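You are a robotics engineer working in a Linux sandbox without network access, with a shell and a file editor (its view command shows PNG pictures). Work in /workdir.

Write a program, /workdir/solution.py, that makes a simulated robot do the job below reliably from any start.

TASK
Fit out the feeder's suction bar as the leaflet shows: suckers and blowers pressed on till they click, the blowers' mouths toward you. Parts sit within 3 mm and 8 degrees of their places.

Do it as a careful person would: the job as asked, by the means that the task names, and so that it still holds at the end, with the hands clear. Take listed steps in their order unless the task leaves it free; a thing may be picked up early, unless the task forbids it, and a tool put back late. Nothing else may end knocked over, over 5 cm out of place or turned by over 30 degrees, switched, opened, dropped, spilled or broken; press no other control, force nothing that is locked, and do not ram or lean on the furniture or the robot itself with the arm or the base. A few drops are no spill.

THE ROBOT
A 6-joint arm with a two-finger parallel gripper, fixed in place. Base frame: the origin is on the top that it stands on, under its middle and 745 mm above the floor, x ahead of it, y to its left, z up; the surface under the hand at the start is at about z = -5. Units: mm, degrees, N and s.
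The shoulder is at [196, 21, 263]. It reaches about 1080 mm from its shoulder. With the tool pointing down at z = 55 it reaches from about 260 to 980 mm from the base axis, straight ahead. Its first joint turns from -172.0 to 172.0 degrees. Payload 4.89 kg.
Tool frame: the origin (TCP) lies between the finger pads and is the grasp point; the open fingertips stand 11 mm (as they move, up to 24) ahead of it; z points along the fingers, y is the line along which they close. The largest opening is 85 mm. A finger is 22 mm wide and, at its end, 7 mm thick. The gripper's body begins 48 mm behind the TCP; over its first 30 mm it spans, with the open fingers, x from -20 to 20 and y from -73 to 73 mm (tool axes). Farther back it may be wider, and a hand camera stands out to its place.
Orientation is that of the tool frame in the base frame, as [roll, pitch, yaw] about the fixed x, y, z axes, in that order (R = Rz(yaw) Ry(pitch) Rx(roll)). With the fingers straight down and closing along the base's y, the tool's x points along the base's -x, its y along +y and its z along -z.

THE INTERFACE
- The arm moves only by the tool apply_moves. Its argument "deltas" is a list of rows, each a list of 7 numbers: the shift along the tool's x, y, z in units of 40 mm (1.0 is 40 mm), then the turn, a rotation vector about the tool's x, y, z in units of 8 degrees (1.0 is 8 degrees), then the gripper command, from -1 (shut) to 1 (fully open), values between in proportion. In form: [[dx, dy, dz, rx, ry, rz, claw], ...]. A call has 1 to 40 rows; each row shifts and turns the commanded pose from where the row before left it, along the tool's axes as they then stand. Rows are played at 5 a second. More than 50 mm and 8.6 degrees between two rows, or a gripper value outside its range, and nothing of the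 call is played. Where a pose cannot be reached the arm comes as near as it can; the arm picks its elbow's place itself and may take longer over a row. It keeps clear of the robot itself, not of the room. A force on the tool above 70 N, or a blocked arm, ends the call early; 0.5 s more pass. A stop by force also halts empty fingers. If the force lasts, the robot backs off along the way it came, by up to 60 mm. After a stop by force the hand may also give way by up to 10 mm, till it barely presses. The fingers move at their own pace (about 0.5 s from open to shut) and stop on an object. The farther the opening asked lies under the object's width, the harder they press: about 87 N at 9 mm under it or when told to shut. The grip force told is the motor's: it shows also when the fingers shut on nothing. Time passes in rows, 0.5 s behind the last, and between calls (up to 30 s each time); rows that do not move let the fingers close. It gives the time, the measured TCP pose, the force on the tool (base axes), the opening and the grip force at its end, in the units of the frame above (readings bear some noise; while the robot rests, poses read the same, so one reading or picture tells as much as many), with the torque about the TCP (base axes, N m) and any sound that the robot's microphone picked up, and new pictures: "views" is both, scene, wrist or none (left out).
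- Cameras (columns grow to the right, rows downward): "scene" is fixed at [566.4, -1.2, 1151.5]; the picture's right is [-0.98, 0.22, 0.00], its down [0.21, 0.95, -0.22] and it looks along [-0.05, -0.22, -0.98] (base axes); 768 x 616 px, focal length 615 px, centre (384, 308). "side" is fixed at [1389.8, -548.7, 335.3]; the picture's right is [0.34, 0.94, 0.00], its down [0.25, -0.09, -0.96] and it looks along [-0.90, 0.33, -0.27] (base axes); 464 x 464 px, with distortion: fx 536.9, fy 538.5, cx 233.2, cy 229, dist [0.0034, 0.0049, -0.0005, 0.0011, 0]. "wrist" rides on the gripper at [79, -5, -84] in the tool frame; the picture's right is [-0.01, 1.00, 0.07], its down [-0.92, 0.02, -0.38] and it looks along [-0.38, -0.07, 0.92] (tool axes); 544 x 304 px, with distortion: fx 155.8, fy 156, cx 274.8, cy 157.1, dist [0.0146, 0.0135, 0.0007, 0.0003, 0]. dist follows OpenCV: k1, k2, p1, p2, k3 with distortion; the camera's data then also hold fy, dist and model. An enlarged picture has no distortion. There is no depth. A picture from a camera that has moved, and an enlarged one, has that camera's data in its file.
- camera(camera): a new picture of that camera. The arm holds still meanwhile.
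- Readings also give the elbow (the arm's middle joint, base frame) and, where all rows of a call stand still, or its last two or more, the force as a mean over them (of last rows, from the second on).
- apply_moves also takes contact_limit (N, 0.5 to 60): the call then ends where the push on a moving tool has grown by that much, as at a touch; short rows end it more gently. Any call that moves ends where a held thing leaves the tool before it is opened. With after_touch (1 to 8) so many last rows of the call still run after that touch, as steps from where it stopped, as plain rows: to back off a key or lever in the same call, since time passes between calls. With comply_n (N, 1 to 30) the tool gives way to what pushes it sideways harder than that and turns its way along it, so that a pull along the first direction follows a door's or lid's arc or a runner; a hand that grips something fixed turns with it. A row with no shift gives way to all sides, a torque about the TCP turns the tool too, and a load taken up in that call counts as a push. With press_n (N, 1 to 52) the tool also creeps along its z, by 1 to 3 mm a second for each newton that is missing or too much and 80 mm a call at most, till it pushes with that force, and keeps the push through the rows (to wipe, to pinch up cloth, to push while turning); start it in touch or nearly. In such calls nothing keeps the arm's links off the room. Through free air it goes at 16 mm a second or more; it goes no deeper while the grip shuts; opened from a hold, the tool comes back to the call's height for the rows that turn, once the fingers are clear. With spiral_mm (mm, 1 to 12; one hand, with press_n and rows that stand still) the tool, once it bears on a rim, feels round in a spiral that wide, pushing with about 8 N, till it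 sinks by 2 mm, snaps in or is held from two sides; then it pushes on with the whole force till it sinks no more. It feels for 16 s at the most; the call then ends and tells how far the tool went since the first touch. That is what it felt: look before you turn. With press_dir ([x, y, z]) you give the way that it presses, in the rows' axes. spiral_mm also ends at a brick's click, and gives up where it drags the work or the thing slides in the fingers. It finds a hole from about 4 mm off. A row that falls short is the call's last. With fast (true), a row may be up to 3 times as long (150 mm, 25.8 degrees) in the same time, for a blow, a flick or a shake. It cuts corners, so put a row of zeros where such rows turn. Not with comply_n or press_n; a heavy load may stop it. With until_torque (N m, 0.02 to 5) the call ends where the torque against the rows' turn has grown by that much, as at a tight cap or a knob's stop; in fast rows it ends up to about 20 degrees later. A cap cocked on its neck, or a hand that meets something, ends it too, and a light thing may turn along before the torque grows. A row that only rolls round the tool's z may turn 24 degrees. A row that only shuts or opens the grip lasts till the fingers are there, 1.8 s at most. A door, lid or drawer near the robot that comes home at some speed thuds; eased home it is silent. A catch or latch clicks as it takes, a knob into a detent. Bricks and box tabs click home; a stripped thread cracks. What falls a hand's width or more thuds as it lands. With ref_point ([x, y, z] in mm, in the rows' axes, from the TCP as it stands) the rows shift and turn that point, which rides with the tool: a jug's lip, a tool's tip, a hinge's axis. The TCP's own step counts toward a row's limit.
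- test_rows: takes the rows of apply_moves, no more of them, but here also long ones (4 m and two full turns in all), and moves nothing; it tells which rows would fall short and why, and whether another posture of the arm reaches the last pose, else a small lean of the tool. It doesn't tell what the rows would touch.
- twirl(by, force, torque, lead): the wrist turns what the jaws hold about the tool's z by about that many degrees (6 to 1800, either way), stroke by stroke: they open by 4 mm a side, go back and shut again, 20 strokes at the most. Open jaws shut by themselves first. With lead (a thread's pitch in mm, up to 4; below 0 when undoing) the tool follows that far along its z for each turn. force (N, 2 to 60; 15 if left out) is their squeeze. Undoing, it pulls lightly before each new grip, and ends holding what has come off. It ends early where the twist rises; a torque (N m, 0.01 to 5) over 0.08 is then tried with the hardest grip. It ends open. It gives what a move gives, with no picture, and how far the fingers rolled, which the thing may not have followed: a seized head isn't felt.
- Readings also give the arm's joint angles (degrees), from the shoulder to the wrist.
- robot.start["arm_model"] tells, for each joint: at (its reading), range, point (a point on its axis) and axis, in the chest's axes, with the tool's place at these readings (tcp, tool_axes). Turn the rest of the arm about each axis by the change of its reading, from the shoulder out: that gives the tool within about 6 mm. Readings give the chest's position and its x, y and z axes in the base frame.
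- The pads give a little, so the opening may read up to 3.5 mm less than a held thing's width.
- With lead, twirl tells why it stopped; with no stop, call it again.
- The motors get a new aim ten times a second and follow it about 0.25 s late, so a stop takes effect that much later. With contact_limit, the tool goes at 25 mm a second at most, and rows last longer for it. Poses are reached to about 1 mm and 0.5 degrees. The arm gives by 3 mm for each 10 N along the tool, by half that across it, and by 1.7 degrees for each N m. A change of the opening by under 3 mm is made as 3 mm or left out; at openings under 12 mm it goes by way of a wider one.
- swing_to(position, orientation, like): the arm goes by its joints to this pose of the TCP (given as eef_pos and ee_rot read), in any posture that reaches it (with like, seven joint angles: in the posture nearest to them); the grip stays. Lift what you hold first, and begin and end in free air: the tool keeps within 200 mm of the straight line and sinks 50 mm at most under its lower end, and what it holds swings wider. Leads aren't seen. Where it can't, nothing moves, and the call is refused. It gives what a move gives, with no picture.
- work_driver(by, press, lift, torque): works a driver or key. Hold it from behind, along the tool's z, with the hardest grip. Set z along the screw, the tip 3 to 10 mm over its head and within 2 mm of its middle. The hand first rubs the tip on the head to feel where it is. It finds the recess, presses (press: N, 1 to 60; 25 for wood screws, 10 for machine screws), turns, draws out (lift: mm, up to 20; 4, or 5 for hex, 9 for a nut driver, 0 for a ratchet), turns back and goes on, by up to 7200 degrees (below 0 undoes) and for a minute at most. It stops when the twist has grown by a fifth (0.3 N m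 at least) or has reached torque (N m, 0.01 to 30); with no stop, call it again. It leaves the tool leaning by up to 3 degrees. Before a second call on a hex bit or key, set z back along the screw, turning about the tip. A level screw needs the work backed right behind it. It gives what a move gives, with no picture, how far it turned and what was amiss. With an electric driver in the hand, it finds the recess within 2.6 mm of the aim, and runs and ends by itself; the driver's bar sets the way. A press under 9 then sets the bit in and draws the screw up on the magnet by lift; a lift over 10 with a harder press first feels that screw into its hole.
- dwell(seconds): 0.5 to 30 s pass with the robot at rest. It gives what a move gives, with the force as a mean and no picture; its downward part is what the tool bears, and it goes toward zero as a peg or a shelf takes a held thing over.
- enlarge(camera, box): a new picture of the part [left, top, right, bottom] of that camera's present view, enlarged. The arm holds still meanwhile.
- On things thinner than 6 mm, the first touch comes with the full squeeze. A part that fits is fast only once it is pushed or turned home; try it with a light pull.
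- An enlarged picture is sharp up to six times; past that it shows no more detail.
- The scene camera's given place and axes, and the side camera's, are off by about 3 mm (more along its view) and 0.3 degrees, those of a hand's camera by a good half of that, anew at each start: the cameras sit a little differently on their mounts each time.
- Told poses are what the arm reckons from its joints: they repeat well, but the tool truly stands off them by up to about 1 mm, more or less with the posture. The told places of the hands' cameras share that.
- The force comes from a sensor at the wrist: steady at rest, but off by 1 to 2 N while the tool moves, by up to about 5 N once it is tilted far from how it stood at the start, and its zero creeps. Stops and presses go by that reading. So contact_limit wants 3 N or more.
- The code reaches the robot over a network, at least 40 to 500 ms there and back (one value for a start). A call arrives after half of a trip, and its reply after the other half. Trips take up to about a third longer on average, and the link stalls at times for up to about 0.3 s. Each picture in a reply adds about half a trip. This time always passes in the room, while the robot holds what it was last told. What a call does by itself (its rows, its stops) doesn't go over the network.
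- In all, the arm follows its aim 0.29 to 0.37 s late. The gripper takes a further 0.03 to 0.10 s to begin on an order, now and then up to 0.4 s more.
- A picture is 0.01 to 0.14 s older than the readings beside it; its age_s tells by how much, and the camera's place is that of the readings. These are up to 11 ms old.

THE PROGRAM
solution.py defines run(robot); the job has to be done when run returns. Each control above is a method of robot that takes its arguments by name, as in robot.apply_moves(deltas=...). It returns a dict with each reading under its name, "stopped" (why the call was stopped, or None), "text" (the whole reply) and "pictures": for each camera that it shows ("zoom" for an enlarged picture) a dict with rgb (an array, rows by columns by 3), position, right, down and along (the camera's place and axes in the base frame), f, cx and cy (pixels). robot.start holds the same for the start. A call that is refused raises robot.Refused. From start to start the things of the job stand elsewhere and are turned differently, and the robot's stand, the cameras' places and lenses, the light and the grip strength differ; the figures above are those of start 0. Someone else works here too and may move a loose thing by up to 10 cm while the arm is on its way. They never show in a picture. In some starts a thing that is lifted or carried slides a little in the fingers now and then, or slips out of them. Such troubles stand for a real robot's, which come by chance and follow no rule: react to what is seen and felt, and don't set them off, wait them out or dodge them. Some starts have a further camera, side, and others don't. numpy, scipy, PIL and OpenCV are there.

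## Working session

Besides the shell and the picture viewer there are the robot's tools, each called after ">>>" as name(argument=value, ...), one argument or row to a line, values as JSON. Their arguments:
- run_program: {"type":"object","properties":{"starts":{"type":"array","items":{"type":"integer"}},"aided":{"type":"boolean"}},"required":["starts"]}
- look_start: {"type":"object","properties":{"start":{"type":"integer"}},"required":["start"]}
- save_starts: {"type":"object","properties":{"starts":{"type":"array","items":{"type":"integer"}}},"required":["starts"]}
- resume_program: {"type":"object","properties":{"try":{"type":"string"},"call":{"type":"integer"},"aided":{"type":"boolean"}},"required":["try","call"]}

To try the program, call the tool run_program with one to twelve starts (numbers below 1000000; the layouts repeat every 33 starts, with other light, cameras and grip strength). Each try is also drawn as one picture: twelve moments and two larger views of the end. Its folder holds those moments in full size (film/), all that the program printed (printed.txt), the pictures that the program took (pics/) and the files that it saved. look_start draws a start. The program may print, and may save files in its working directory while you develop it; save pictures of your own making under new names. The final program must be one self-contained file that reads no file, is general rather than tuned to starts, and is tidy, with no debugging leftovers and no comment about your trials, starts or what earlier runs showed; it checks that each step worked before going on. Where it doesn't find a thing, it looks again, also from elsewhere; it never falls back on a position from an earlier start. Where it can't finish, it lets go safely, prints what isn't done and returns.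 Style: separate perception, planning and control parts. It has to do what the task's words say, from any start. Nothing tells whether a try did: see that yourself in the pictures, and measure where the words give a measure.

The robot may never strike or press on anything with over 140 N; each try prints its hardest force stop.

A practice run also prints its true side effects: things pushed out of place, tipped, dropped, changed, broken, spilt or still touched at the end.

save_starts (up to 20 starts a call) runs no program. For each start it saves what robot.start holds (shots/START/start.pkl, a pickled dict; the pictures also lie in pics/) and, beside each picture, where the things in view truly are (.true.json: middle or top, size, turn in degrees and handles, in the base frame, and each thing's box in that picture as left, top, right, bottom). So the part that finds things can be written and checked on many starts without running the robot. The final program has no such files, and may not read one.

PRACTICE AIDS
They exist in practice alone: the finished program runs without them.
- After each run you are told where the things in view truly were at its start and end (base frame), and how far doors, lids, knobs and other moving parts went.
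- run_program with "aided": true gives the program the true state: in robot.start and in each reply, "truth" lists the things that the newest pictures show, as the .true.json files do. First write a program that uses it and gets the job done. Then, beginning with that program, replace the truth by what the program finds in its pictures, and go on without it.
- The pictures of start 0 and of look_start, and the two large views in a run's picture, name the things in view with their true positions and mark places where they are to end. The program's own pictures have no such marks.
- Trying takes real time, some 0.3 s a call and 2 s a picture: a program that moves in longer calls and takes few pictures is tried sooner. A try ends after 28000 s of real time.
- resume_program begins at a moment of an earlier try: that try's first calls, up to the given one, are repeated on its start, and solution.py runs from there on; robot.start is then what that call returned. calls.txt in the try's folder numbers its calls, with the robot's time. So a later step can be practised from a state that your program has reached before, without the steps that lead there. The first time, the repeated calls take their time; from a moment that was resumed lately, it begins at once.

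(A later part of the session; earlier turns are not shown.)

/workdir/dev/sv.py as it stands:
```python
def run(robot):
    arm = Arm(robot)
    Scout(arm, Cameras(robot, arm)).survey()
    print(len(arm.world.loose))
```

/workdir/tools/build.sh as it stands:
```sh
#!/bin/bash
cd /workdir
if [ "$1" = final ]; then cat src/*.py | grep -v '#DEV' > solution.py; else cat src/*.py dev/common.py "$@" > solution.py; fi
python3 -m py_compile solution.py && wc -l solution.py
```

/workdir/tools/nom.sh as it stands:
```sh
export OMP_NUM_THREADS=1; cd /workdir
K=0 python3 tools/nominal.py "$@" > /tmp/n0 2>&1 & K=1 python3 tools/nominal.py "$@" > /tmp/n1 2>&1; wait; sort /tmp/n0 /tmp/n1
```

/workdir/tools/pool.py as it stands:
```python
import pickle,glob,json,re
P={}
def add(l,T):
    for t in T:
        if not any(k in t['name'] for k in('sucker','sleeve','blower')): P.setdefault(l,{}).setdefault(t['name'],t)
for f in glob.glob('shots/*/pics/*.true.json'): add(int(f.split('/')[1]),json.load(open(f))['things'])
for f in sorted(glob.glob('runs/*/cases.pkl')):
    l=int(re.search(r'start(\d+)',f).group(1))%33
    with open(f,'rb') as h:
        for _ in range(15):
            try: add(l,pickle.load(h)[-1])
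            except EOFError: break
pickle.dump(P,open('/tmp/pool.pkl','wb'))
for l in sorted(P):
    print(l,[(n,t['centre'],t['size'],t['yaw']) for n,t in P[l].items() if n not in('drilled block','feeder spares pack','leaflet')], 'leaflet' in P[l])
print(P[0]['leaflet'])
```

>>> run_program(
  starts=[23,24,25,26,27,28,29,30,31,32],
  aided=false,
)

```text
start 23: the program ran to its end; ended at 795 s after 482 calls; force stops 0; side effects: none; picture: runs/059_start23/film.png
truly, at the start (base frame, mm): long brass sleeve middle [256.0, 367.0, 7.0], turned 81.0 degrees; short steel sleeve middle [137.0, 628.0, 2.0], turned 73.0 degrees; long brass sleeve middle [381.0, 380.0, 7.0], turned -98.0 degrees; short steel sleeve middle [341.0, 841.0, 2.0], turned 29.0 degrees; big black sucker middle [382.0, 494.0, 5.0], turned 63.0 degrees; small blue sucker middle [195.0, 568.0, 5.0], turned -112.0 degrees; red blower middle [195.0, 839.0, 3.0], turned -91.0 degrees; big black sucker middle [178.0, 680.0, 5.0], turned 163.0 degrees; small blue sucker middle [293.0, 711.0, 5.0], turned -107.0 degrees; red blower middle [408.0, 211.0, 3.0], turned -38.0 degrees; leaflet middle [-75.0, 433.0, 127.0], turned 91.0 degrees; drilled block middle [159.0, 773.0, 14.0], turned 151.0 degrees
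truly, at the end (base frame, mm): long brass sleeve middle [247.0, 409.0, 52.0], turned 80.0 degrees; short steel sleeve middle [241.0, 554.0, 47.0], turned 59.0 degrees; long brass sleeve middle [237.0, 652.0, 52.0], turned -83.0 degrees; short steel sleeve middle [243.0, 506.0, 47.0], turned 34.0 degrees; big black sucker middle [247.0, 409.0, 75.0], turned 63.0 degrees; small blue sucker middle [243.0, 506.0, 65.0], turned -154.0 degrees; red blower middle [247.0, 603.0, 50.0], turned 92.0 degrees; big black sucker middle [237.0, 651.0, 75.0], turned 164.0 degrees; small blue sucker middle [241.0, 554.0, 65.0], turned -106.0 degrees; red blower middle [252.0, 457.0, 50.0], turned 93.0 degrees; drilled block middle [159.0, 773.0, 14.0], turned 151.0 degrees; leaflet middle [-75.0, 433.0, 127.0], turned 91.0 degrees
short steel sleeve: stopped in row 5: the held thing left the tool; the commanded pose is now the measured one
a short steel sleeve slipped out of the fingers
big black sucker: stopped in row 1: the held thing left the tool; the commanded pose is now the measured one
red blower: it has shifted in the fingers
the suction bar is fitted out

start 24: the program ran to its end; ended at 721 s after 482 calls; force stops 1, the hardest at 70 N; side effects: none; picture: runs/059_start24/film.png
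truly, at the start (base frame, mm): long brass sleeve middle [411.0, -365.0, 9.0], turned -45.0 degrees; short steel sleeve middle [550.0, 36.0, 4.0], turned 4.0 degrees; long brass sleeve middle [761.0, 20.0, 9.0], turned 114.0 degrees; short steel sleeve middle [897.0, 143.0, 4.0], turned 136.0 degrees; big black sucker middle [741.0, -171.0, 7.0], turned 65.0 degrees; small blue sucker middle [665.0, -226.0, 7.0], turned 119.0 degrees; red blower middle [592.0, -31.0, 5.0], turned -5.0 degrees; big black sucker middle [776.0, 69.0, 7.0], turned 91.0 degrees; small blue sucker middle [795.0, -217.0, 7.0], turned -23.0 degrees; red blower middle [415.0, 0.0, 5.0], turned -121.0 degrees; leaflet middle [563.0, 203.0, 133.0], turned 8.0 degrees
truly, at the end (base frame, mm): long brass sleeve middle [463.0, -148.0, 52.0], turned -2.0 degrees; short steel sleeve middle [604.0, -129.0, 48.0], turned -10.0 degrees; long brass sleeve middle [697.0, -116.0, 52.0], turned 144.0 degrees; short steel sleeve middle [556.0, -135.0, 48.0], turned 85.0 degrees; big black sucker middle [698.0, -116.0, 75.0], turned 63.0 degrees; small blue sucker middle [604.0, -129.0, 66.0], turned 122.0 degrees; red blower middle [652.0, -130.0, 49.0], turned 7.0 degrees; big black sucker middle [462.0, -148.0, 75.0], turned 64.0 degrees; small blue sucker middle [556.0, -135.0, 66.0], turned -51.0 degrees; red blower middle [510.0, -149.0, 49.0], turned 4.0 degrees; drilled block middle [841.0, -34.0, 15.0], turned -3.0 degrees; leaflet middle [563.0, 203.0, 133.0], turned 8.0 degrees
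red blower: it is not where it was seen
the suction bar is fitted out

start 25: the program ran to its end; ended at 782 s after 461 calls; force stops 0; side effects: none; picture: runs/059_start25/film.png
truly, at the start (base frame, mm): long brass sleeve middle [759.0, -564.0, 11.0], turned 81.0 degrees; short steel sleeve middle [388.0, -356.0, 6.0], turned -24.0 degrees; long brass sleeve middle [333.0, -346.0, 11.0], turned 78.0 degrees; short steel sleeve middle [189.0, -57.0, 6.0], turned -36.0 degrees; big black sucker middle [354.0, -467.0, 9.0], turned -163.0 degrees; small blue sucker middle [425.0, 7.0, 9.0], turned 174.0 degrees; red blower middle [496.0, -184.0, 7.0], turned 56.0 degrees; big black sucker middle [503.0, -623.0, 9.0], turned 108.0 degrees; small blue sucker middle [434.0, -95.0, 9.0], turned -32.0 degrees; red blower middle [241.0, -235.0, 7.0], turned -20.0 degrees; leaflet middle [200.0, -553.0, 140.0], turned 131.0 degrees; drilled block middle [149.0, -226.0, 7.0], turned 164.0 degrees; spray powder carton middle [693.0, -316.0, 99.0], turned 6.0 degrees
truly, at the end (base frame, mm): long brass sleeve middle [513.0, -441.0, 55.0], turned 80.0 degrees; short steel sleeve middle [421.0, -331.0, 50.0], turned -25.0 degrees; long brass sleeve middle [359.0, -258.0, 55.0], turned 79.0 degrees; short steel sleeve middle [452.0, -368.0, 50.0], turned -50.0 degrees; big black sucker middle [360.0, -257.0, 78.0], turned -147.0 degrees; small blue sucker middle [452.0, -368.0, 69.0], turned 129.0 degrees; red blower middle [488.0, -400.0, 52.0], turned 130.0 degrees; big black sucker middle [513.0, -441.0, 78.0], turned 123.0 degrees; small blue sucker middle [421.0, -331.0, 69.0], turned -61.0 degrees; red blower middle [396.0, -289.0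, 53.0], turned 130.0 degrees; drilled block middle [149.0, -226.0, 7.0], turned 164.0 degrees; leaflet middle [200.0, -553.0, 140.0], turned 131.0 degrees; spray powder carton middle [693.0, -316.0, 99.0], turned 6.0 degrees
red blower: stopped in row 12: the held thing left the tool; the commanded pose is now the measured one
a red blower slipped out of the fingers
the suction bar is fitted out

start 26: the program ran to its end; ended at 1610 s after 792 calls; force stops 0; side effects: none; picture: runs/059_start26/film.png
truly, at the start (base frame, mm): long brass sleeve middle [393.0, 282.0, 11.0], turned -26.0 degrees; short steel sleeve middle [584.0, 265.0, 6.0], turned 73.0 degrees; long brass sleeve middle [636.0, 329.0, 11.0], turned 23.0 degrees; short steel sleeve middle [798.0, -7.0, 6.0], turned 105.0 degrees; big black sucker middle [326.0, 267.0, 9.0], turned -36.0 degrees; small blue sucker middle [735.0, 215.0, 9.0], turned -1.0 degrees; red blower middle [252.0, 207.0, 7.0], turned 116.0 degrees; big black sucker middle [588.0, 223.0, 9.0], turned 177.0 degrees; small blue sucker middle [858.0, -41.0, 9.0], turned 13.0 degrees; red blower middle [526.0, 5.0, 7.0], turned 47.0 degrees; tall can with yellow ink middle [365.0, -22.0, 74.0], turned 60.0 degrees
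truly, at the end (base frame, mm): long brass sleeve middle [430.0, 195.0, 57.0], turned -25.0 degrees; short steel sleeve middle [578.0, 169.0, 52.0], turned 58.0 degrees; long brass sleeve middle [675.0, 152.0, 57.0], turned 5.0 degrees; short steel sleeve middle [528.0, 178.0, 52.0], turned 121.0 degrees; big black sucker middle [430.0, 195.0, 81.0], turned -50.0 degrees; small blue sucker middle [578.0, 169.0, 71.0], turned 0.0 degrees; red blower middle [372.0, 306.0, 7.0], turned 90.0 degrees; big black sucker middle [676.0, 151.0, 81.0], turned 162.0 degrees; small blue sucker middle [528.0, 178.0, 71.0], turned 72.0 degrees; red blower middle [625.0, 152.0, 55.0], turned -11.0 degrees; spray bottle middle [219.0, 391.0, 133.0], turned 174.0 degrees; leaflet middle [622.0, 509.0, 140.0], turned -6.0 degrees; tall can with yellow ink middle [365.0, -22.0, 74.0], turned 60.0 degrees
stopping: gave up on the red blowers
not done: a red blower is not put on

start 27: the program ran to its end; ended at 1217 s after 679 calls; force stops 0; side effects: none; picture: runs/059_start27/film.png
truly, at the start (base frame, mm): long brass sleeve middle [484.0, -327.0, 8.0], turned 140.0 degrees; short steel sleeve middle [265.0, -315.0, 3.0], turned 0.0 degrees; long brass sleeve middle [326.0, -306.0, 8.0], turned 34.0 degrees; short steel sleeve middle [611.0, -396.0, 3.0], turned -140.0 degrees; big black sucker middle [474.0, -457.0, 6.0], turned 4.0 degrees; small blue sucker middle [272.0, -530.0, 6.0], turned 151.0 degrees; red blower middle [787.0, -397.0, 4.0], turned 110.0 degrees; big black sucker middle [295.0, -446.0, 6.0], turned 87.0 degrees; small blue sucker middle [781.0, -142.0, 6.0], turned 175.0 degrees; red blower middle [320.0, -228.0, 4.0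], turned -24.0 degrees
truly, at the end (base frame, mm): long brass sleeve middle [612.0, -304.0, 52.0], turned 140.0 degrees; short steel sleeve middle [471.0, -290.0, 47.0], turned 31.0 degrees; long brass sleeve middle [376.0, -281.0, 52.0], turned 68.0 degrees; short steel sleeve middle [518.0, -295.0, 47.0], turned -139.0 degrees; big black sucker middle [377.0, -281.0, 75.0], turned 3.0 degrees; small blue sucker middle [471.0, -290.0, 65.0], turned -153.0 degrees; red blower middle [424.0, -278.0, 49.0], turned 174.0 degrees; big black sucker middle [612.0, -305.0, 75.0], turned 115.0 degrees; small blue sucker middle [518.0, -295.0, 65.0], turned 145.0 degrees; red blower middle [566.0, -292.0, 49.0], turned 175.0 degrees; drilled block middle [196.0, -389.0, 4.0], turned 124.0 degrees; leaflet middle [555.0, -644.0, 127.0], turned 176.0 degrees
small blue sucker: stopped in row 9: the held thing left the tool; the commanded pose is now the measured one
a small blue sucker slipped out of the fingers
small blue sucker: stopped in row 23: the held thing left the tool; the commanded pose is now the measured one
a small blue sucker slipped out of the fingers
a small blue sucker slipped out of the fingers
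red blower: it has shifted in the fingers
the suction bar is fitted out

start 28: the program ran to its end; ended at 925 s after 622 calls; force stops 0; side effects: none; picture: runs/059_start28/film.png
truly, at the start (base frame, mm): long brass sleeve middle [729.0, -160.0, 4.0], turned 69.0 degrees; short steel sleeve middle [336.0, -112.0, -1.0], turned 92.0 degrees; long brass sleeve middle [915.0, -100.0, 4.0], turned -91.0 degrees; short steel sleeve middle [435.0, -47.0, -1.0], turned -126.0 degrees; big black sucker middle [448.0, -232.0, 2.0], turned 3.0 degrees; small blue sucker middle [585.0, -269.0, 2.0], turned -115.0 degrees; red blower middle [393.0, -362.0, 0.0], turned 42.0 degrees; big black sucker middle [968.0, 51.0, 2.0], turned 119.0 degrees; small blue sucker middle [823.0, -3.0, 2.0], turned 29.0 degrees; red blower middle [348.0, 72.0, 0.0], turned 133.0 degrees; spray powder carton middle [676.0, 157.0, 91.0], turned -74.0 degrees
truly, at the end (base frame, mm): long brass sleeve middle [700.0, -88.0, 49.0], turned 86.0 degrees; short steel sleeve middle [605.0, -110.0, 44.0], turned 120.0 degrees; long brass sleeve middle [459.0, -143.0, 49.0], turned -137.0 degrees; short steel sleeve middle [556.0, -121.0, 44.0], turned -125.0 degrees; big black sucker middle [460.0, -142.0, 73.0], turned 16.0 degrees; small blue sucker middle [556.0, -121.0, 63.0], turned -132.0 degrees; red blower middle [506.0, -124.0, 46.0], turned -167.0 degrees; big black sucker middle [700.0, -88.0, 73.0], turned 103.0 degrees; small blue sucker middle [604.0, -110.0, 63.0], turned 13.0 degrees; red blower middle [651.0, -91.0, 46.0], turned -168.0 degrees; drilled block middle [328.0, -263.0, 11.0], turned -156.0 degrees; leaflet middle [720.0, -441.0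, 127.0], turned -164.0 degrees; spray powder carton middle [676.0, 157.0, 91.0], turned -74.0 degrees
red blower: stopped in row 26: the held thing left the tool; the commanded pose is now the measured one
a red blower slipped out of the fingers
red blower: it is not where it was seen
red blower: stopped in row 4: the held thing left the tool; the commanded pose is now the measured one
a red blower slipped out of the fingers
the suction bar is fitted out

start 29: the program ran to its end; ended at 718 s after 484 calls; force stops 0; side effects: none; picture: runs/059_start29/film.png
truly, at the start (base frame, mm): long brass sleeve middle [165.0, 358.0, 3.0], turned -54.0 degrees; short steel sleeve middle [-62.0, 715.0, -2.0], turned 71.0 degrees; long brass sleeve middle [82.0, 439.0, 3.0], turned -15.0 degrees; short steel sleeve middle [214.0, 605.0, -2.0], turned -152.0 degrees; big black sucker middle [224.0, 471.0, 1.0], turned 42.0 degrees; small blue sucker middle [288.0, 576.0, 1.0], turned 179.0 degrees; red blower middle [335.0, 654.0, -1.0], turned 93.0 degrees; big black sucker middle [219.0, 247.0, 1.0], turned 2.0 degrees; small blue sucker middle [170.0, 786.0, 1.0], turned -160.0 degrees; red blower middle [76.0, 559.0, -1.0], turned 167.0 degrees
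truly, at the end (base frame, mm): long brass sleeve middle [126.0, 671.0, 46.0], turned -56.0 degrees; short steel sleeve middle [137.0, 532.0, 41.0], turned 41.0 degrees; long brass sleeve middle [143.0, 439.0, 46.0], turned -44.0 degrees; short steel sleeve middle [133.0, 579.0, 41.0], turned -137.0 degrees; big black sucker middle [144.0, 439.0, 68.0], turned 41.0 degrees; small blue sucker middle [137.0, 532.0, 59.0], turned 163.0 degrees; red blower middle [137.0, 625.0, 43.0], turned 95.0 degrees; big black sucker middle [126.0, 671.0, 68.0], turned 48.0 degrees; small blue sucker middle [133.0, 578.0, 59.0], turned -160.0 degrees; red blower middle [148.0, 486.0, 43.0], turned 94.0 degrees; drilled block middle [13.0, 846.0, -1.0], turned -86.0 degrees; leaflet middle [-194.0, 462.0, 125.0], turned 97.0 degrees
long brass sleeve: the fingers did not get hold of it
long brass sleeve: it is not where it was seen
the suction bar is fitted out

start 30: the program ran to its end; ended at 1022 s after 570 calls; force stops 0; side effects: none; picture: runs/059_start30/film.png
truly, at the start (base frame, mm): long brass sleeve middle [446.0, -264.0, 4.0], turned 28.0 degrees; short steel sleeve middle [368.0, -388.0, -1.0], turned -16.0 degrees; long brass sleeve middle [453.0, -398.0, 4.0], turned 15.0 degrees; short steel sleeve middle [230.0, -242.0, -1.0], turned -69.0 degrees; big black sucker middle [637.0, -306.0, 2.0], turned -133.0 degrees; small blue sucker middle [353.0, -65.0, 2.0], turned -112.0 degrees; red blower middle [402.0, -188.0, 0.0], turned 97.0 degrees; big black sucker middle [506.0, -473.0, 2.0], turned -139.0 degrees; small blue sucker middle [356.0, -494.0, 2.0], turned 75.0 degrees; red blower middle [244.0, -361.0, 0.0], turned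 123.0 degrees; spray bottle middle [566.0, -147.0, 127.0], turned 56.0 degrees
truly, at the end (base frame, mm): long brass sleeve middle [336.0, -295.0, 48.0], turned 162.0 degrees; short steel sleeve middle [431.0, -313.0, 43.0], turned 0.0 degrees; long brass sleeve middle [573.0, -340.0, 48.0], turned 31.0 degrees; short steel sleeve middle [479.0, -322.0, 43.0], turned -39.0 degrees; big black sucker middle [572.0, -341.0, 72.0], turned -131.0 degrees; small blue sucker middle [478.0, -322.0, 62.0], turned -81.0 degrees; red blower middle [385.0, -296.0, 46.0], turned 168.0 degrees; big black sucker middle [337.0, -295.0, 72.0], turned -155.0 degrees; small blue sucker middle [431.0, -313.0, 62.0], turned 90.0 degrees; red blower middle [526.0, -324.0, 45.0], turned 170.0 degrees; drilled block middle [126.0, -396.0, 0.0], turned 155.0 degrees; spray bottle middle [566.0, -147.0, 127.0], turned 56.0 degrees; leaflet middle [388.0, -651.0, 120.0], turned 168.0 degrees
a long brass sleeve slipped out of the fingers
long brass sleeve: stopped in row 10: the held thing left the tool; the commanded pose is now the measured one
a long brass sleeve slipped out of the fingers
red blower: it has shifted in the fingers
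the suction bar is fitted out

start 31: the program ran to its end; ended at 853 s after 495 calls; force stops 0; side effects: none; picture: runs/059_start31/film.png
truly, at the start (base frame, mm): long brass sleeve middle [720.0, -502.0, 12.0], turned -146.0 degrees; short steel sleeve middle [709.0, -273.0, 7.0], turned 55.0 degrees; long brass sleeve middle [885.0, -447.0, 12.0], turned -165.0 degrees; short steel sleeve middle [387.0, -267.0, 7.0], turned -65.0 degrees; big black sucker middle [207.0, -454.0, 10.0], turned 89.0 degrees; small blue sucker middle [468.0, -248.0, 10.0], turned 86.0 degrees; red blower middle [176.0, -361.0, 8.0], turned -163.0 degrees; big black sucker middle [640.0, -514.0, 10.0], turned -149.0 degrees; small blue sucker middle [395.0, -468.0, 10.0], turned 92.0 degrees; red blower middle [58.0, -463.0, 8.0], turned 5.0 degrees
truly, at the end (base frame, mm): long brass sleeve middle [576.0, -381.0, 56.0], turned 170.0 degrees; short steel sleeve middle [484.0, -358.0, 51.0], turned 40.0 degrees; long brass sleeve middle [344.0, -324.0, 56.0], turned 150.0 degrees; short steel sleeve middle [437.0, -347.0, 51.0], turned -64.0 degrees; big black sucker middle [344.0, -324.0, 79.0], turned 104.0 degrees; small blue sucker middle [437.0, -347.0, 70.0], turned 70.0 degrees; red blower middle [532.0, -362.0, 53.0], turned 165.0 degrees; big black sucker middle [577.0, -381.0, 79.0], turned -147.0 degrees; small blue sucker middle [484.0, -358.0, 70.0], turned 92.0 degrees; red blower middle [392.0, -328.0, 53.0], turned 164.0 degrees; drilled block middle [269.0, -373.0, 8.0], turned 145.0 degrees; leaflet middle [439.0, -687.0, 133.0], turned 174.0 degrees
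red blower: it has shifted in the fingers
the suction bar is fitted out

start 32: the program ran to its end; ended at 902 s after 586 calls; force stops 1, the hardest at 78 N; side effects: none; picture: runs/059_start32/film.png
truly, at the start (base frame, mm): long brass sleeve middle [386.0, -686.0, 11.0], turned -144.0 degrees; short steel sleeve middle [135.0, -265.0, 7.0], turned 157.0 degrees; long brass sleeve middle [377.0, -231.0, 11.0], turned 174.0 degrees; short steel sleeve middle [214.0, -273.0, 7.0], turned 104.0 degrees; big black sucker middle [303.0, -700.0, 10.0], turned -140.0 degrees; small blue sucker middle [286.0, -132.0, 10.0], turned -112.0 degrees; red blower middle [271.0, -612.0, 8.0], turned 85.0 degrees; big black sucker middle [204.0, -590.0, 10.0], turned 42.0 degrees; small blue sucker middle [387.0, -453.0, 10.0], turned 59.0 degrees; red blower middle [455.0, -534.0, 8.0], turned -79.0 degrees
truly, at the end (base frame, mm): 
a long brass sleeve slipped out of the fingers
big black sucker: the fingers did not get hold of it
big black sucker: it is not where it was seen
red blower: stopped in row 32: the held thing left the tool; the commanded pose is now the measured one
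a red blower slipped out of the fingers
the suction bar is fitted out
```

View /workdir/runs/059_start26/film.png

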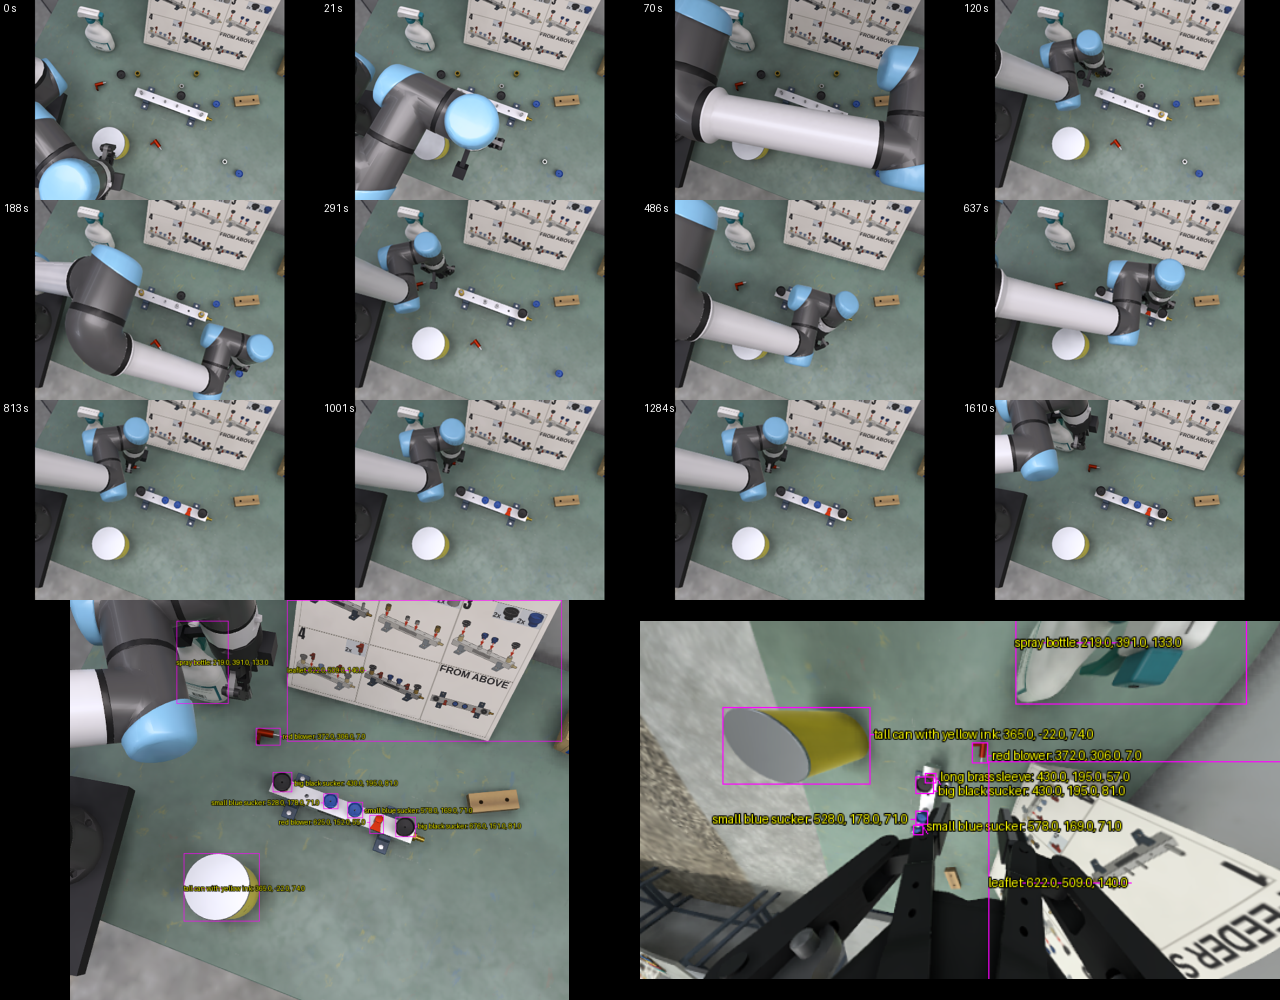

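View /workdir/runs/059_start32/film.png

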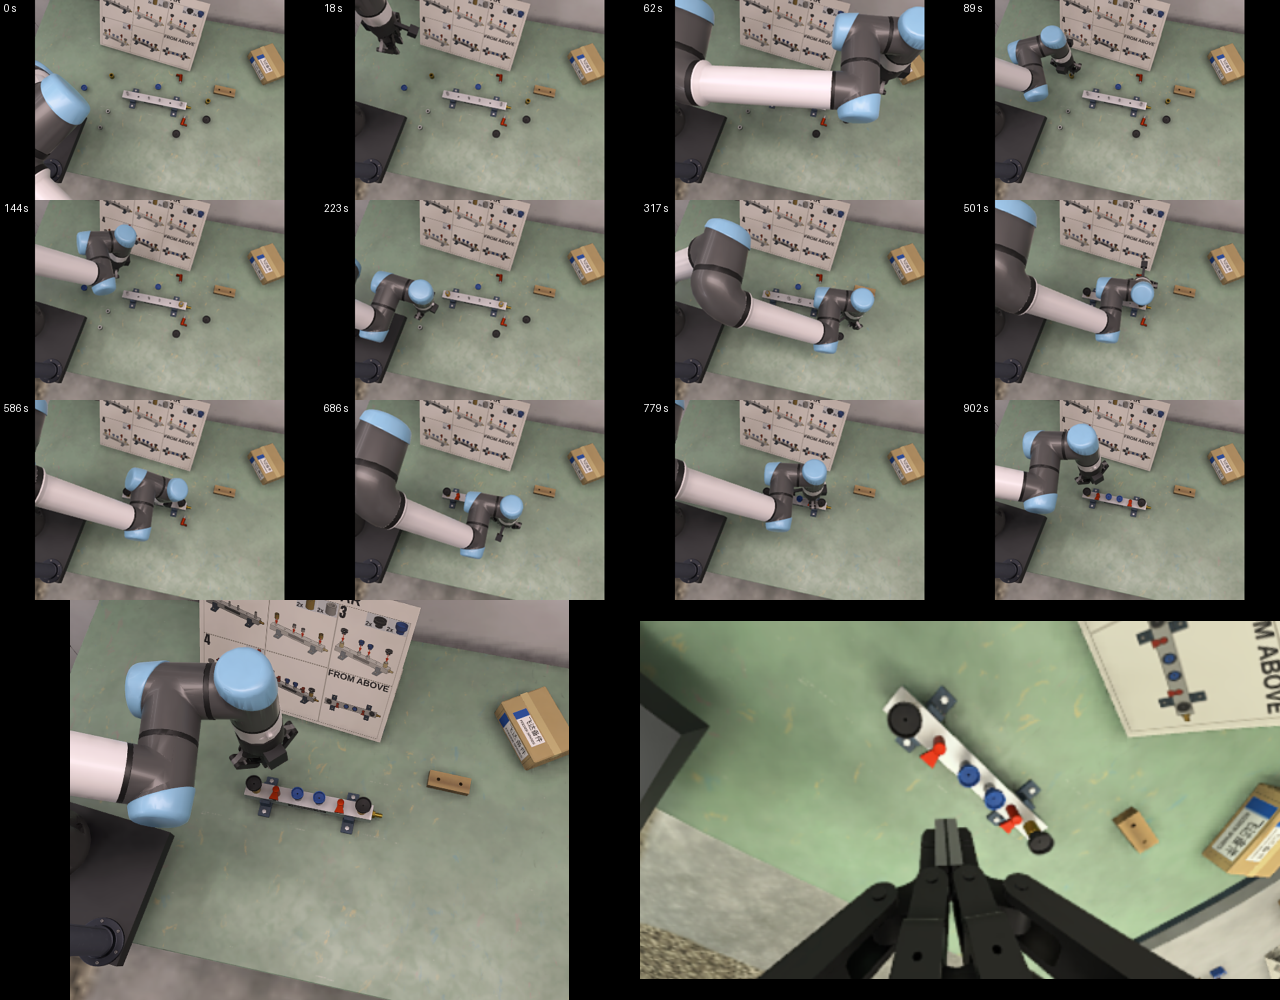

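```bash
cd /workdir; tools/build.sh dev/sv.py
```

```text
2436 solution.py
```

>>> run_program(
  starts=[26,20,30],
  aided=true,
)

```text
start 26: the program ran to its end; ended at 69 s after 59 calls; force stops 0; side effects: none; picture: runs/060_start26/film.png
truly, at the start (base frame, mm): long brass sleeve middle [393.0, 282.0, 11.0], turned -26.0 degrees; short steel sleeve middle [584.0, 265.0, 6.0], turned 73.0 degrees; long brass sleeve middle [636.0, 329.0, 11.0], turned 23.0 degrees; short steel sleeve middle [798.0, -7.0, 6.0], turned 105.0 degrees; big black sucker middle [326.0, 267.0, 9.0], turned -36.0 degrees; small blue sucker middle [735.0, 215.0, 9.0], turned -1.0 degrees; red blower middle [252.0, 207.0, 7.0], turned 116.0 degrees; big black sucker middle [588.0, 223.0, 9.0], turned 177.0 degrees; small blue sucker middle [858.0, -41.0, 9.0], turned 13.0 degrees; red blower middle [526.0, 5.0, 7.0], turned 47.0 degrees; tall can with yellow ink middle [365.0, -22.0, 74.0], turned 60.0 degrees
truly, at the end (base frame, mm): long brass sleeve middle [393.0, 282.0, 11.0], turned -26.0 degrees; short steel sleeve middle [584.0, 265.0, 6.0], turned 73.0 degrees; long brass sleeve middle [636.0, 329.0, 11.0], turned 23.0 degrees; short steel sleeve middle [798.0, -7.0, 6.0], turned 105.0 degrees; big black sucker middle [326.0, 267.0, 9.0], turned -36.0 degrees; small blue sucker middle [735.0, 215.0, 9.0], turned -1.0 degrees; red blower middle [252.0, 207.0, 7.0], turned 116.0 degrees; big black sucker middle [588.0, 223.0, 9.0], turned 177.0 degrees; small blue sucker middle [858.0, -41.0, 9.0], turned 13.0 degrees; red blower middle [526.0, 5.0, 7.0], turned 47.0 degrees; drilled block middle [857.0, 252.0, 7.0], turned 16.0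 degrees
10

start 20: the program ran to its end; ended at 71 s after 55 calls; force stops 0; side effects: none; picture: runs/060_start20/film.png
truly, at the start (base frame, mm): long brass sleeve middle [676.0, 0.0, 10.0], turned 66.0 degrees; short steel sleeve middle [314.0, -154.0, 6.0], turned -138.0 degrees; long brass sleeve middle [609.0, -158.0, 10.0], turned -105.0 degrees; short steel sleeve middle [293.0, -270.0, 6.0], turned -110.0 degrees; big black sucker middle [759.0, 158.0, 9.0], turned 163.0 degrees; small blue sucker middle [759.0, 30.0, 9.0], turned 71.0 degrees; red blower middle [442.0, -170.0, 6.0], turned 106.0 degrees; big black sucker middle [481.0, -12.0, 9.0], turned 11.0 degrees; small blue sucker middle [384.0, 37.0, 9.0], turned -107.0 degrees; red blower middle [383.0, -212.0, 6.0], turned -148.0 degrees; vacuum flask middle [611.0, 107.0, 130.0], turned -38.0 degrees
truly, at the end (base frame, mm): long brass sleeve middle [676.0, 0.0, 10.0], turned 66.0 degrees; short steel sleeve middle [314.0, -154.0, 6.0], turned -138.0 degrees; long brass sleeve middle [609.0, -158.0, 10.0], turned -105.0 degrees; short steel sleeve middle [293.0, -270.0, 6.0], turned -110.0 degrees; big black sucker middle [759.0, 158.0, 9.0], turned 163.0 degrees; small blue sucker middle [759.0, 30.0, 9.0], turned 71.0 degrees; red blower middle [442.0, -170.0, 6.0], turned 106.0 degrees; big black sucker middle [481.0, -12.0, 9.0], turned 11.0 degrees; small blue sucker middle [384.0, 37.0, 9.0], turned -107.0 degrees; red blower middle [383.0, -212.0, 6.0], turned -148.0 degrees; leaflet middle [408.0, -446.0, 136.0], turned -166.0 degrees; drilled block middle [166.0, -288.0, 7.0], turned -173.0 degrees
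10

start 30: the program ran to its end; ended at 87 s after 49 calls; force stops 0; side effects: none; picture: runs/060_start30/film.png
truly, at the start (base frame, mm): long brass sleeve middle [446.0, -264.0, 4.0], turned 28.0 degrees; short steel sleeve middle [368.0, -388.0, -1.0], turned -16.0 degrees; long brass sleeve middle [453.0, -398.0, 4.0], turned 15.0 degrees; short steel sleeve middle [230.0, -242.0, -1.0], turned -69.0 degrees; big black sucker middle [637.0, -306.0, 2.0], turned -133.0 degrees; small blue sucker middle [353.0, -65.0, 2.0], turned -112.0 degrees; red blower middle [402.0, -188.0, 0.0], turned 97.0 degrees; big black sucker middle [506.0, -473.0, 2.0], turned -139.0 degrees; small blue sucker middle [356.0, -494.0, 2.0], turned 75.0 degrees; red blower middle [244.0, -361.0, 0.0], turned 123.0 degrees; spray bottle middle [566.0, -147.0, 127.0], turned 56.0 degrees
truly, at the end (base frame, mm): long brass sleeve middle [446.0, -264.0, 4.0], turned 28.0 degrees; short steel sleeve middle [368.0, -388.0, -1.0], turned -16.0 degrees; long brass sleeve middle [453.0, -398.0, 4.0], turned 15.0 degrees; short steel sleeve middle [230.0, -242.0, -1.0], turned -69.0 degrees; big black sucker middle [637.0, -306.0, 2.0], turned -133.0 degrees; small blue sucker middle [353.0, -65.0, 2.0], turned -112.0 degrees; red blower middle [402.0, -188.0, 0.0], turned 97.0 degrees; big black sucker middle [506.0, -473.0, 2.0], turned -139.0 degrees; small blue sucker middle [356.0, -494.0, 2.0], turned 75.0 degrees; red blower middle [244.0, -361.0, 0.0], turned 123.0 degrees; drilled block middle [126.0, -396.0, 0.0], turned 155.0 degrees
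10
```

```bash
cd /workdir; cp /tmp/final1.py solution.py; python3 tools/pool.py | tail -4; bash tools/nom.sh 060_
```

```text
20 [('vacuum flask', [611.0, 107.0, 130.0], [76.0, 76.0, 265.0], -38.0), ('leather ink dabber', [712.0, -93.0, 48.0], [56.0, 56.0, 100.0], -163.0)] True
26 [('tall can with yellow ink', [365.0, -22.0, 74.0], [114.0, 114.0, 152.0], 60.0), ('spray bottle', [219.0, 391.0, 133.0], [111.0, 58.0, 270.0], 174.0)] True
30 [('spray bottle', [566.0, -147.0, 127.0], [111.0, 58.0, 270.0], 56.0), ('drier bottle', [811.0, -436.0, 102.0], [80.0, 80.0, 221.0], 18.0), ('fountain additive bottle', [792.0, -122.0, 142.0], [129.0, 129.0, 302.0], -86.0)] True
{'name': 'leaflet', 'centre': [666.0, -576.0, 129.0], 'size': [424.0, 195.0, 268.0], 'yaw': -169.0, 'tilt': 0, 'foot_top_z': [-5.0, 263.0]}
060_start20 L20 1 1 1 1 1 1 1 1 2 3 clear [14. 18.] 59s
060_start26 L26 1 1 1 1 1 1 1 1 3 2 clear [53. 53.] 84s
060_start30 L30 1 1 1 1 1 1 1 1 2 3 clear [23. 37.] 45s
```

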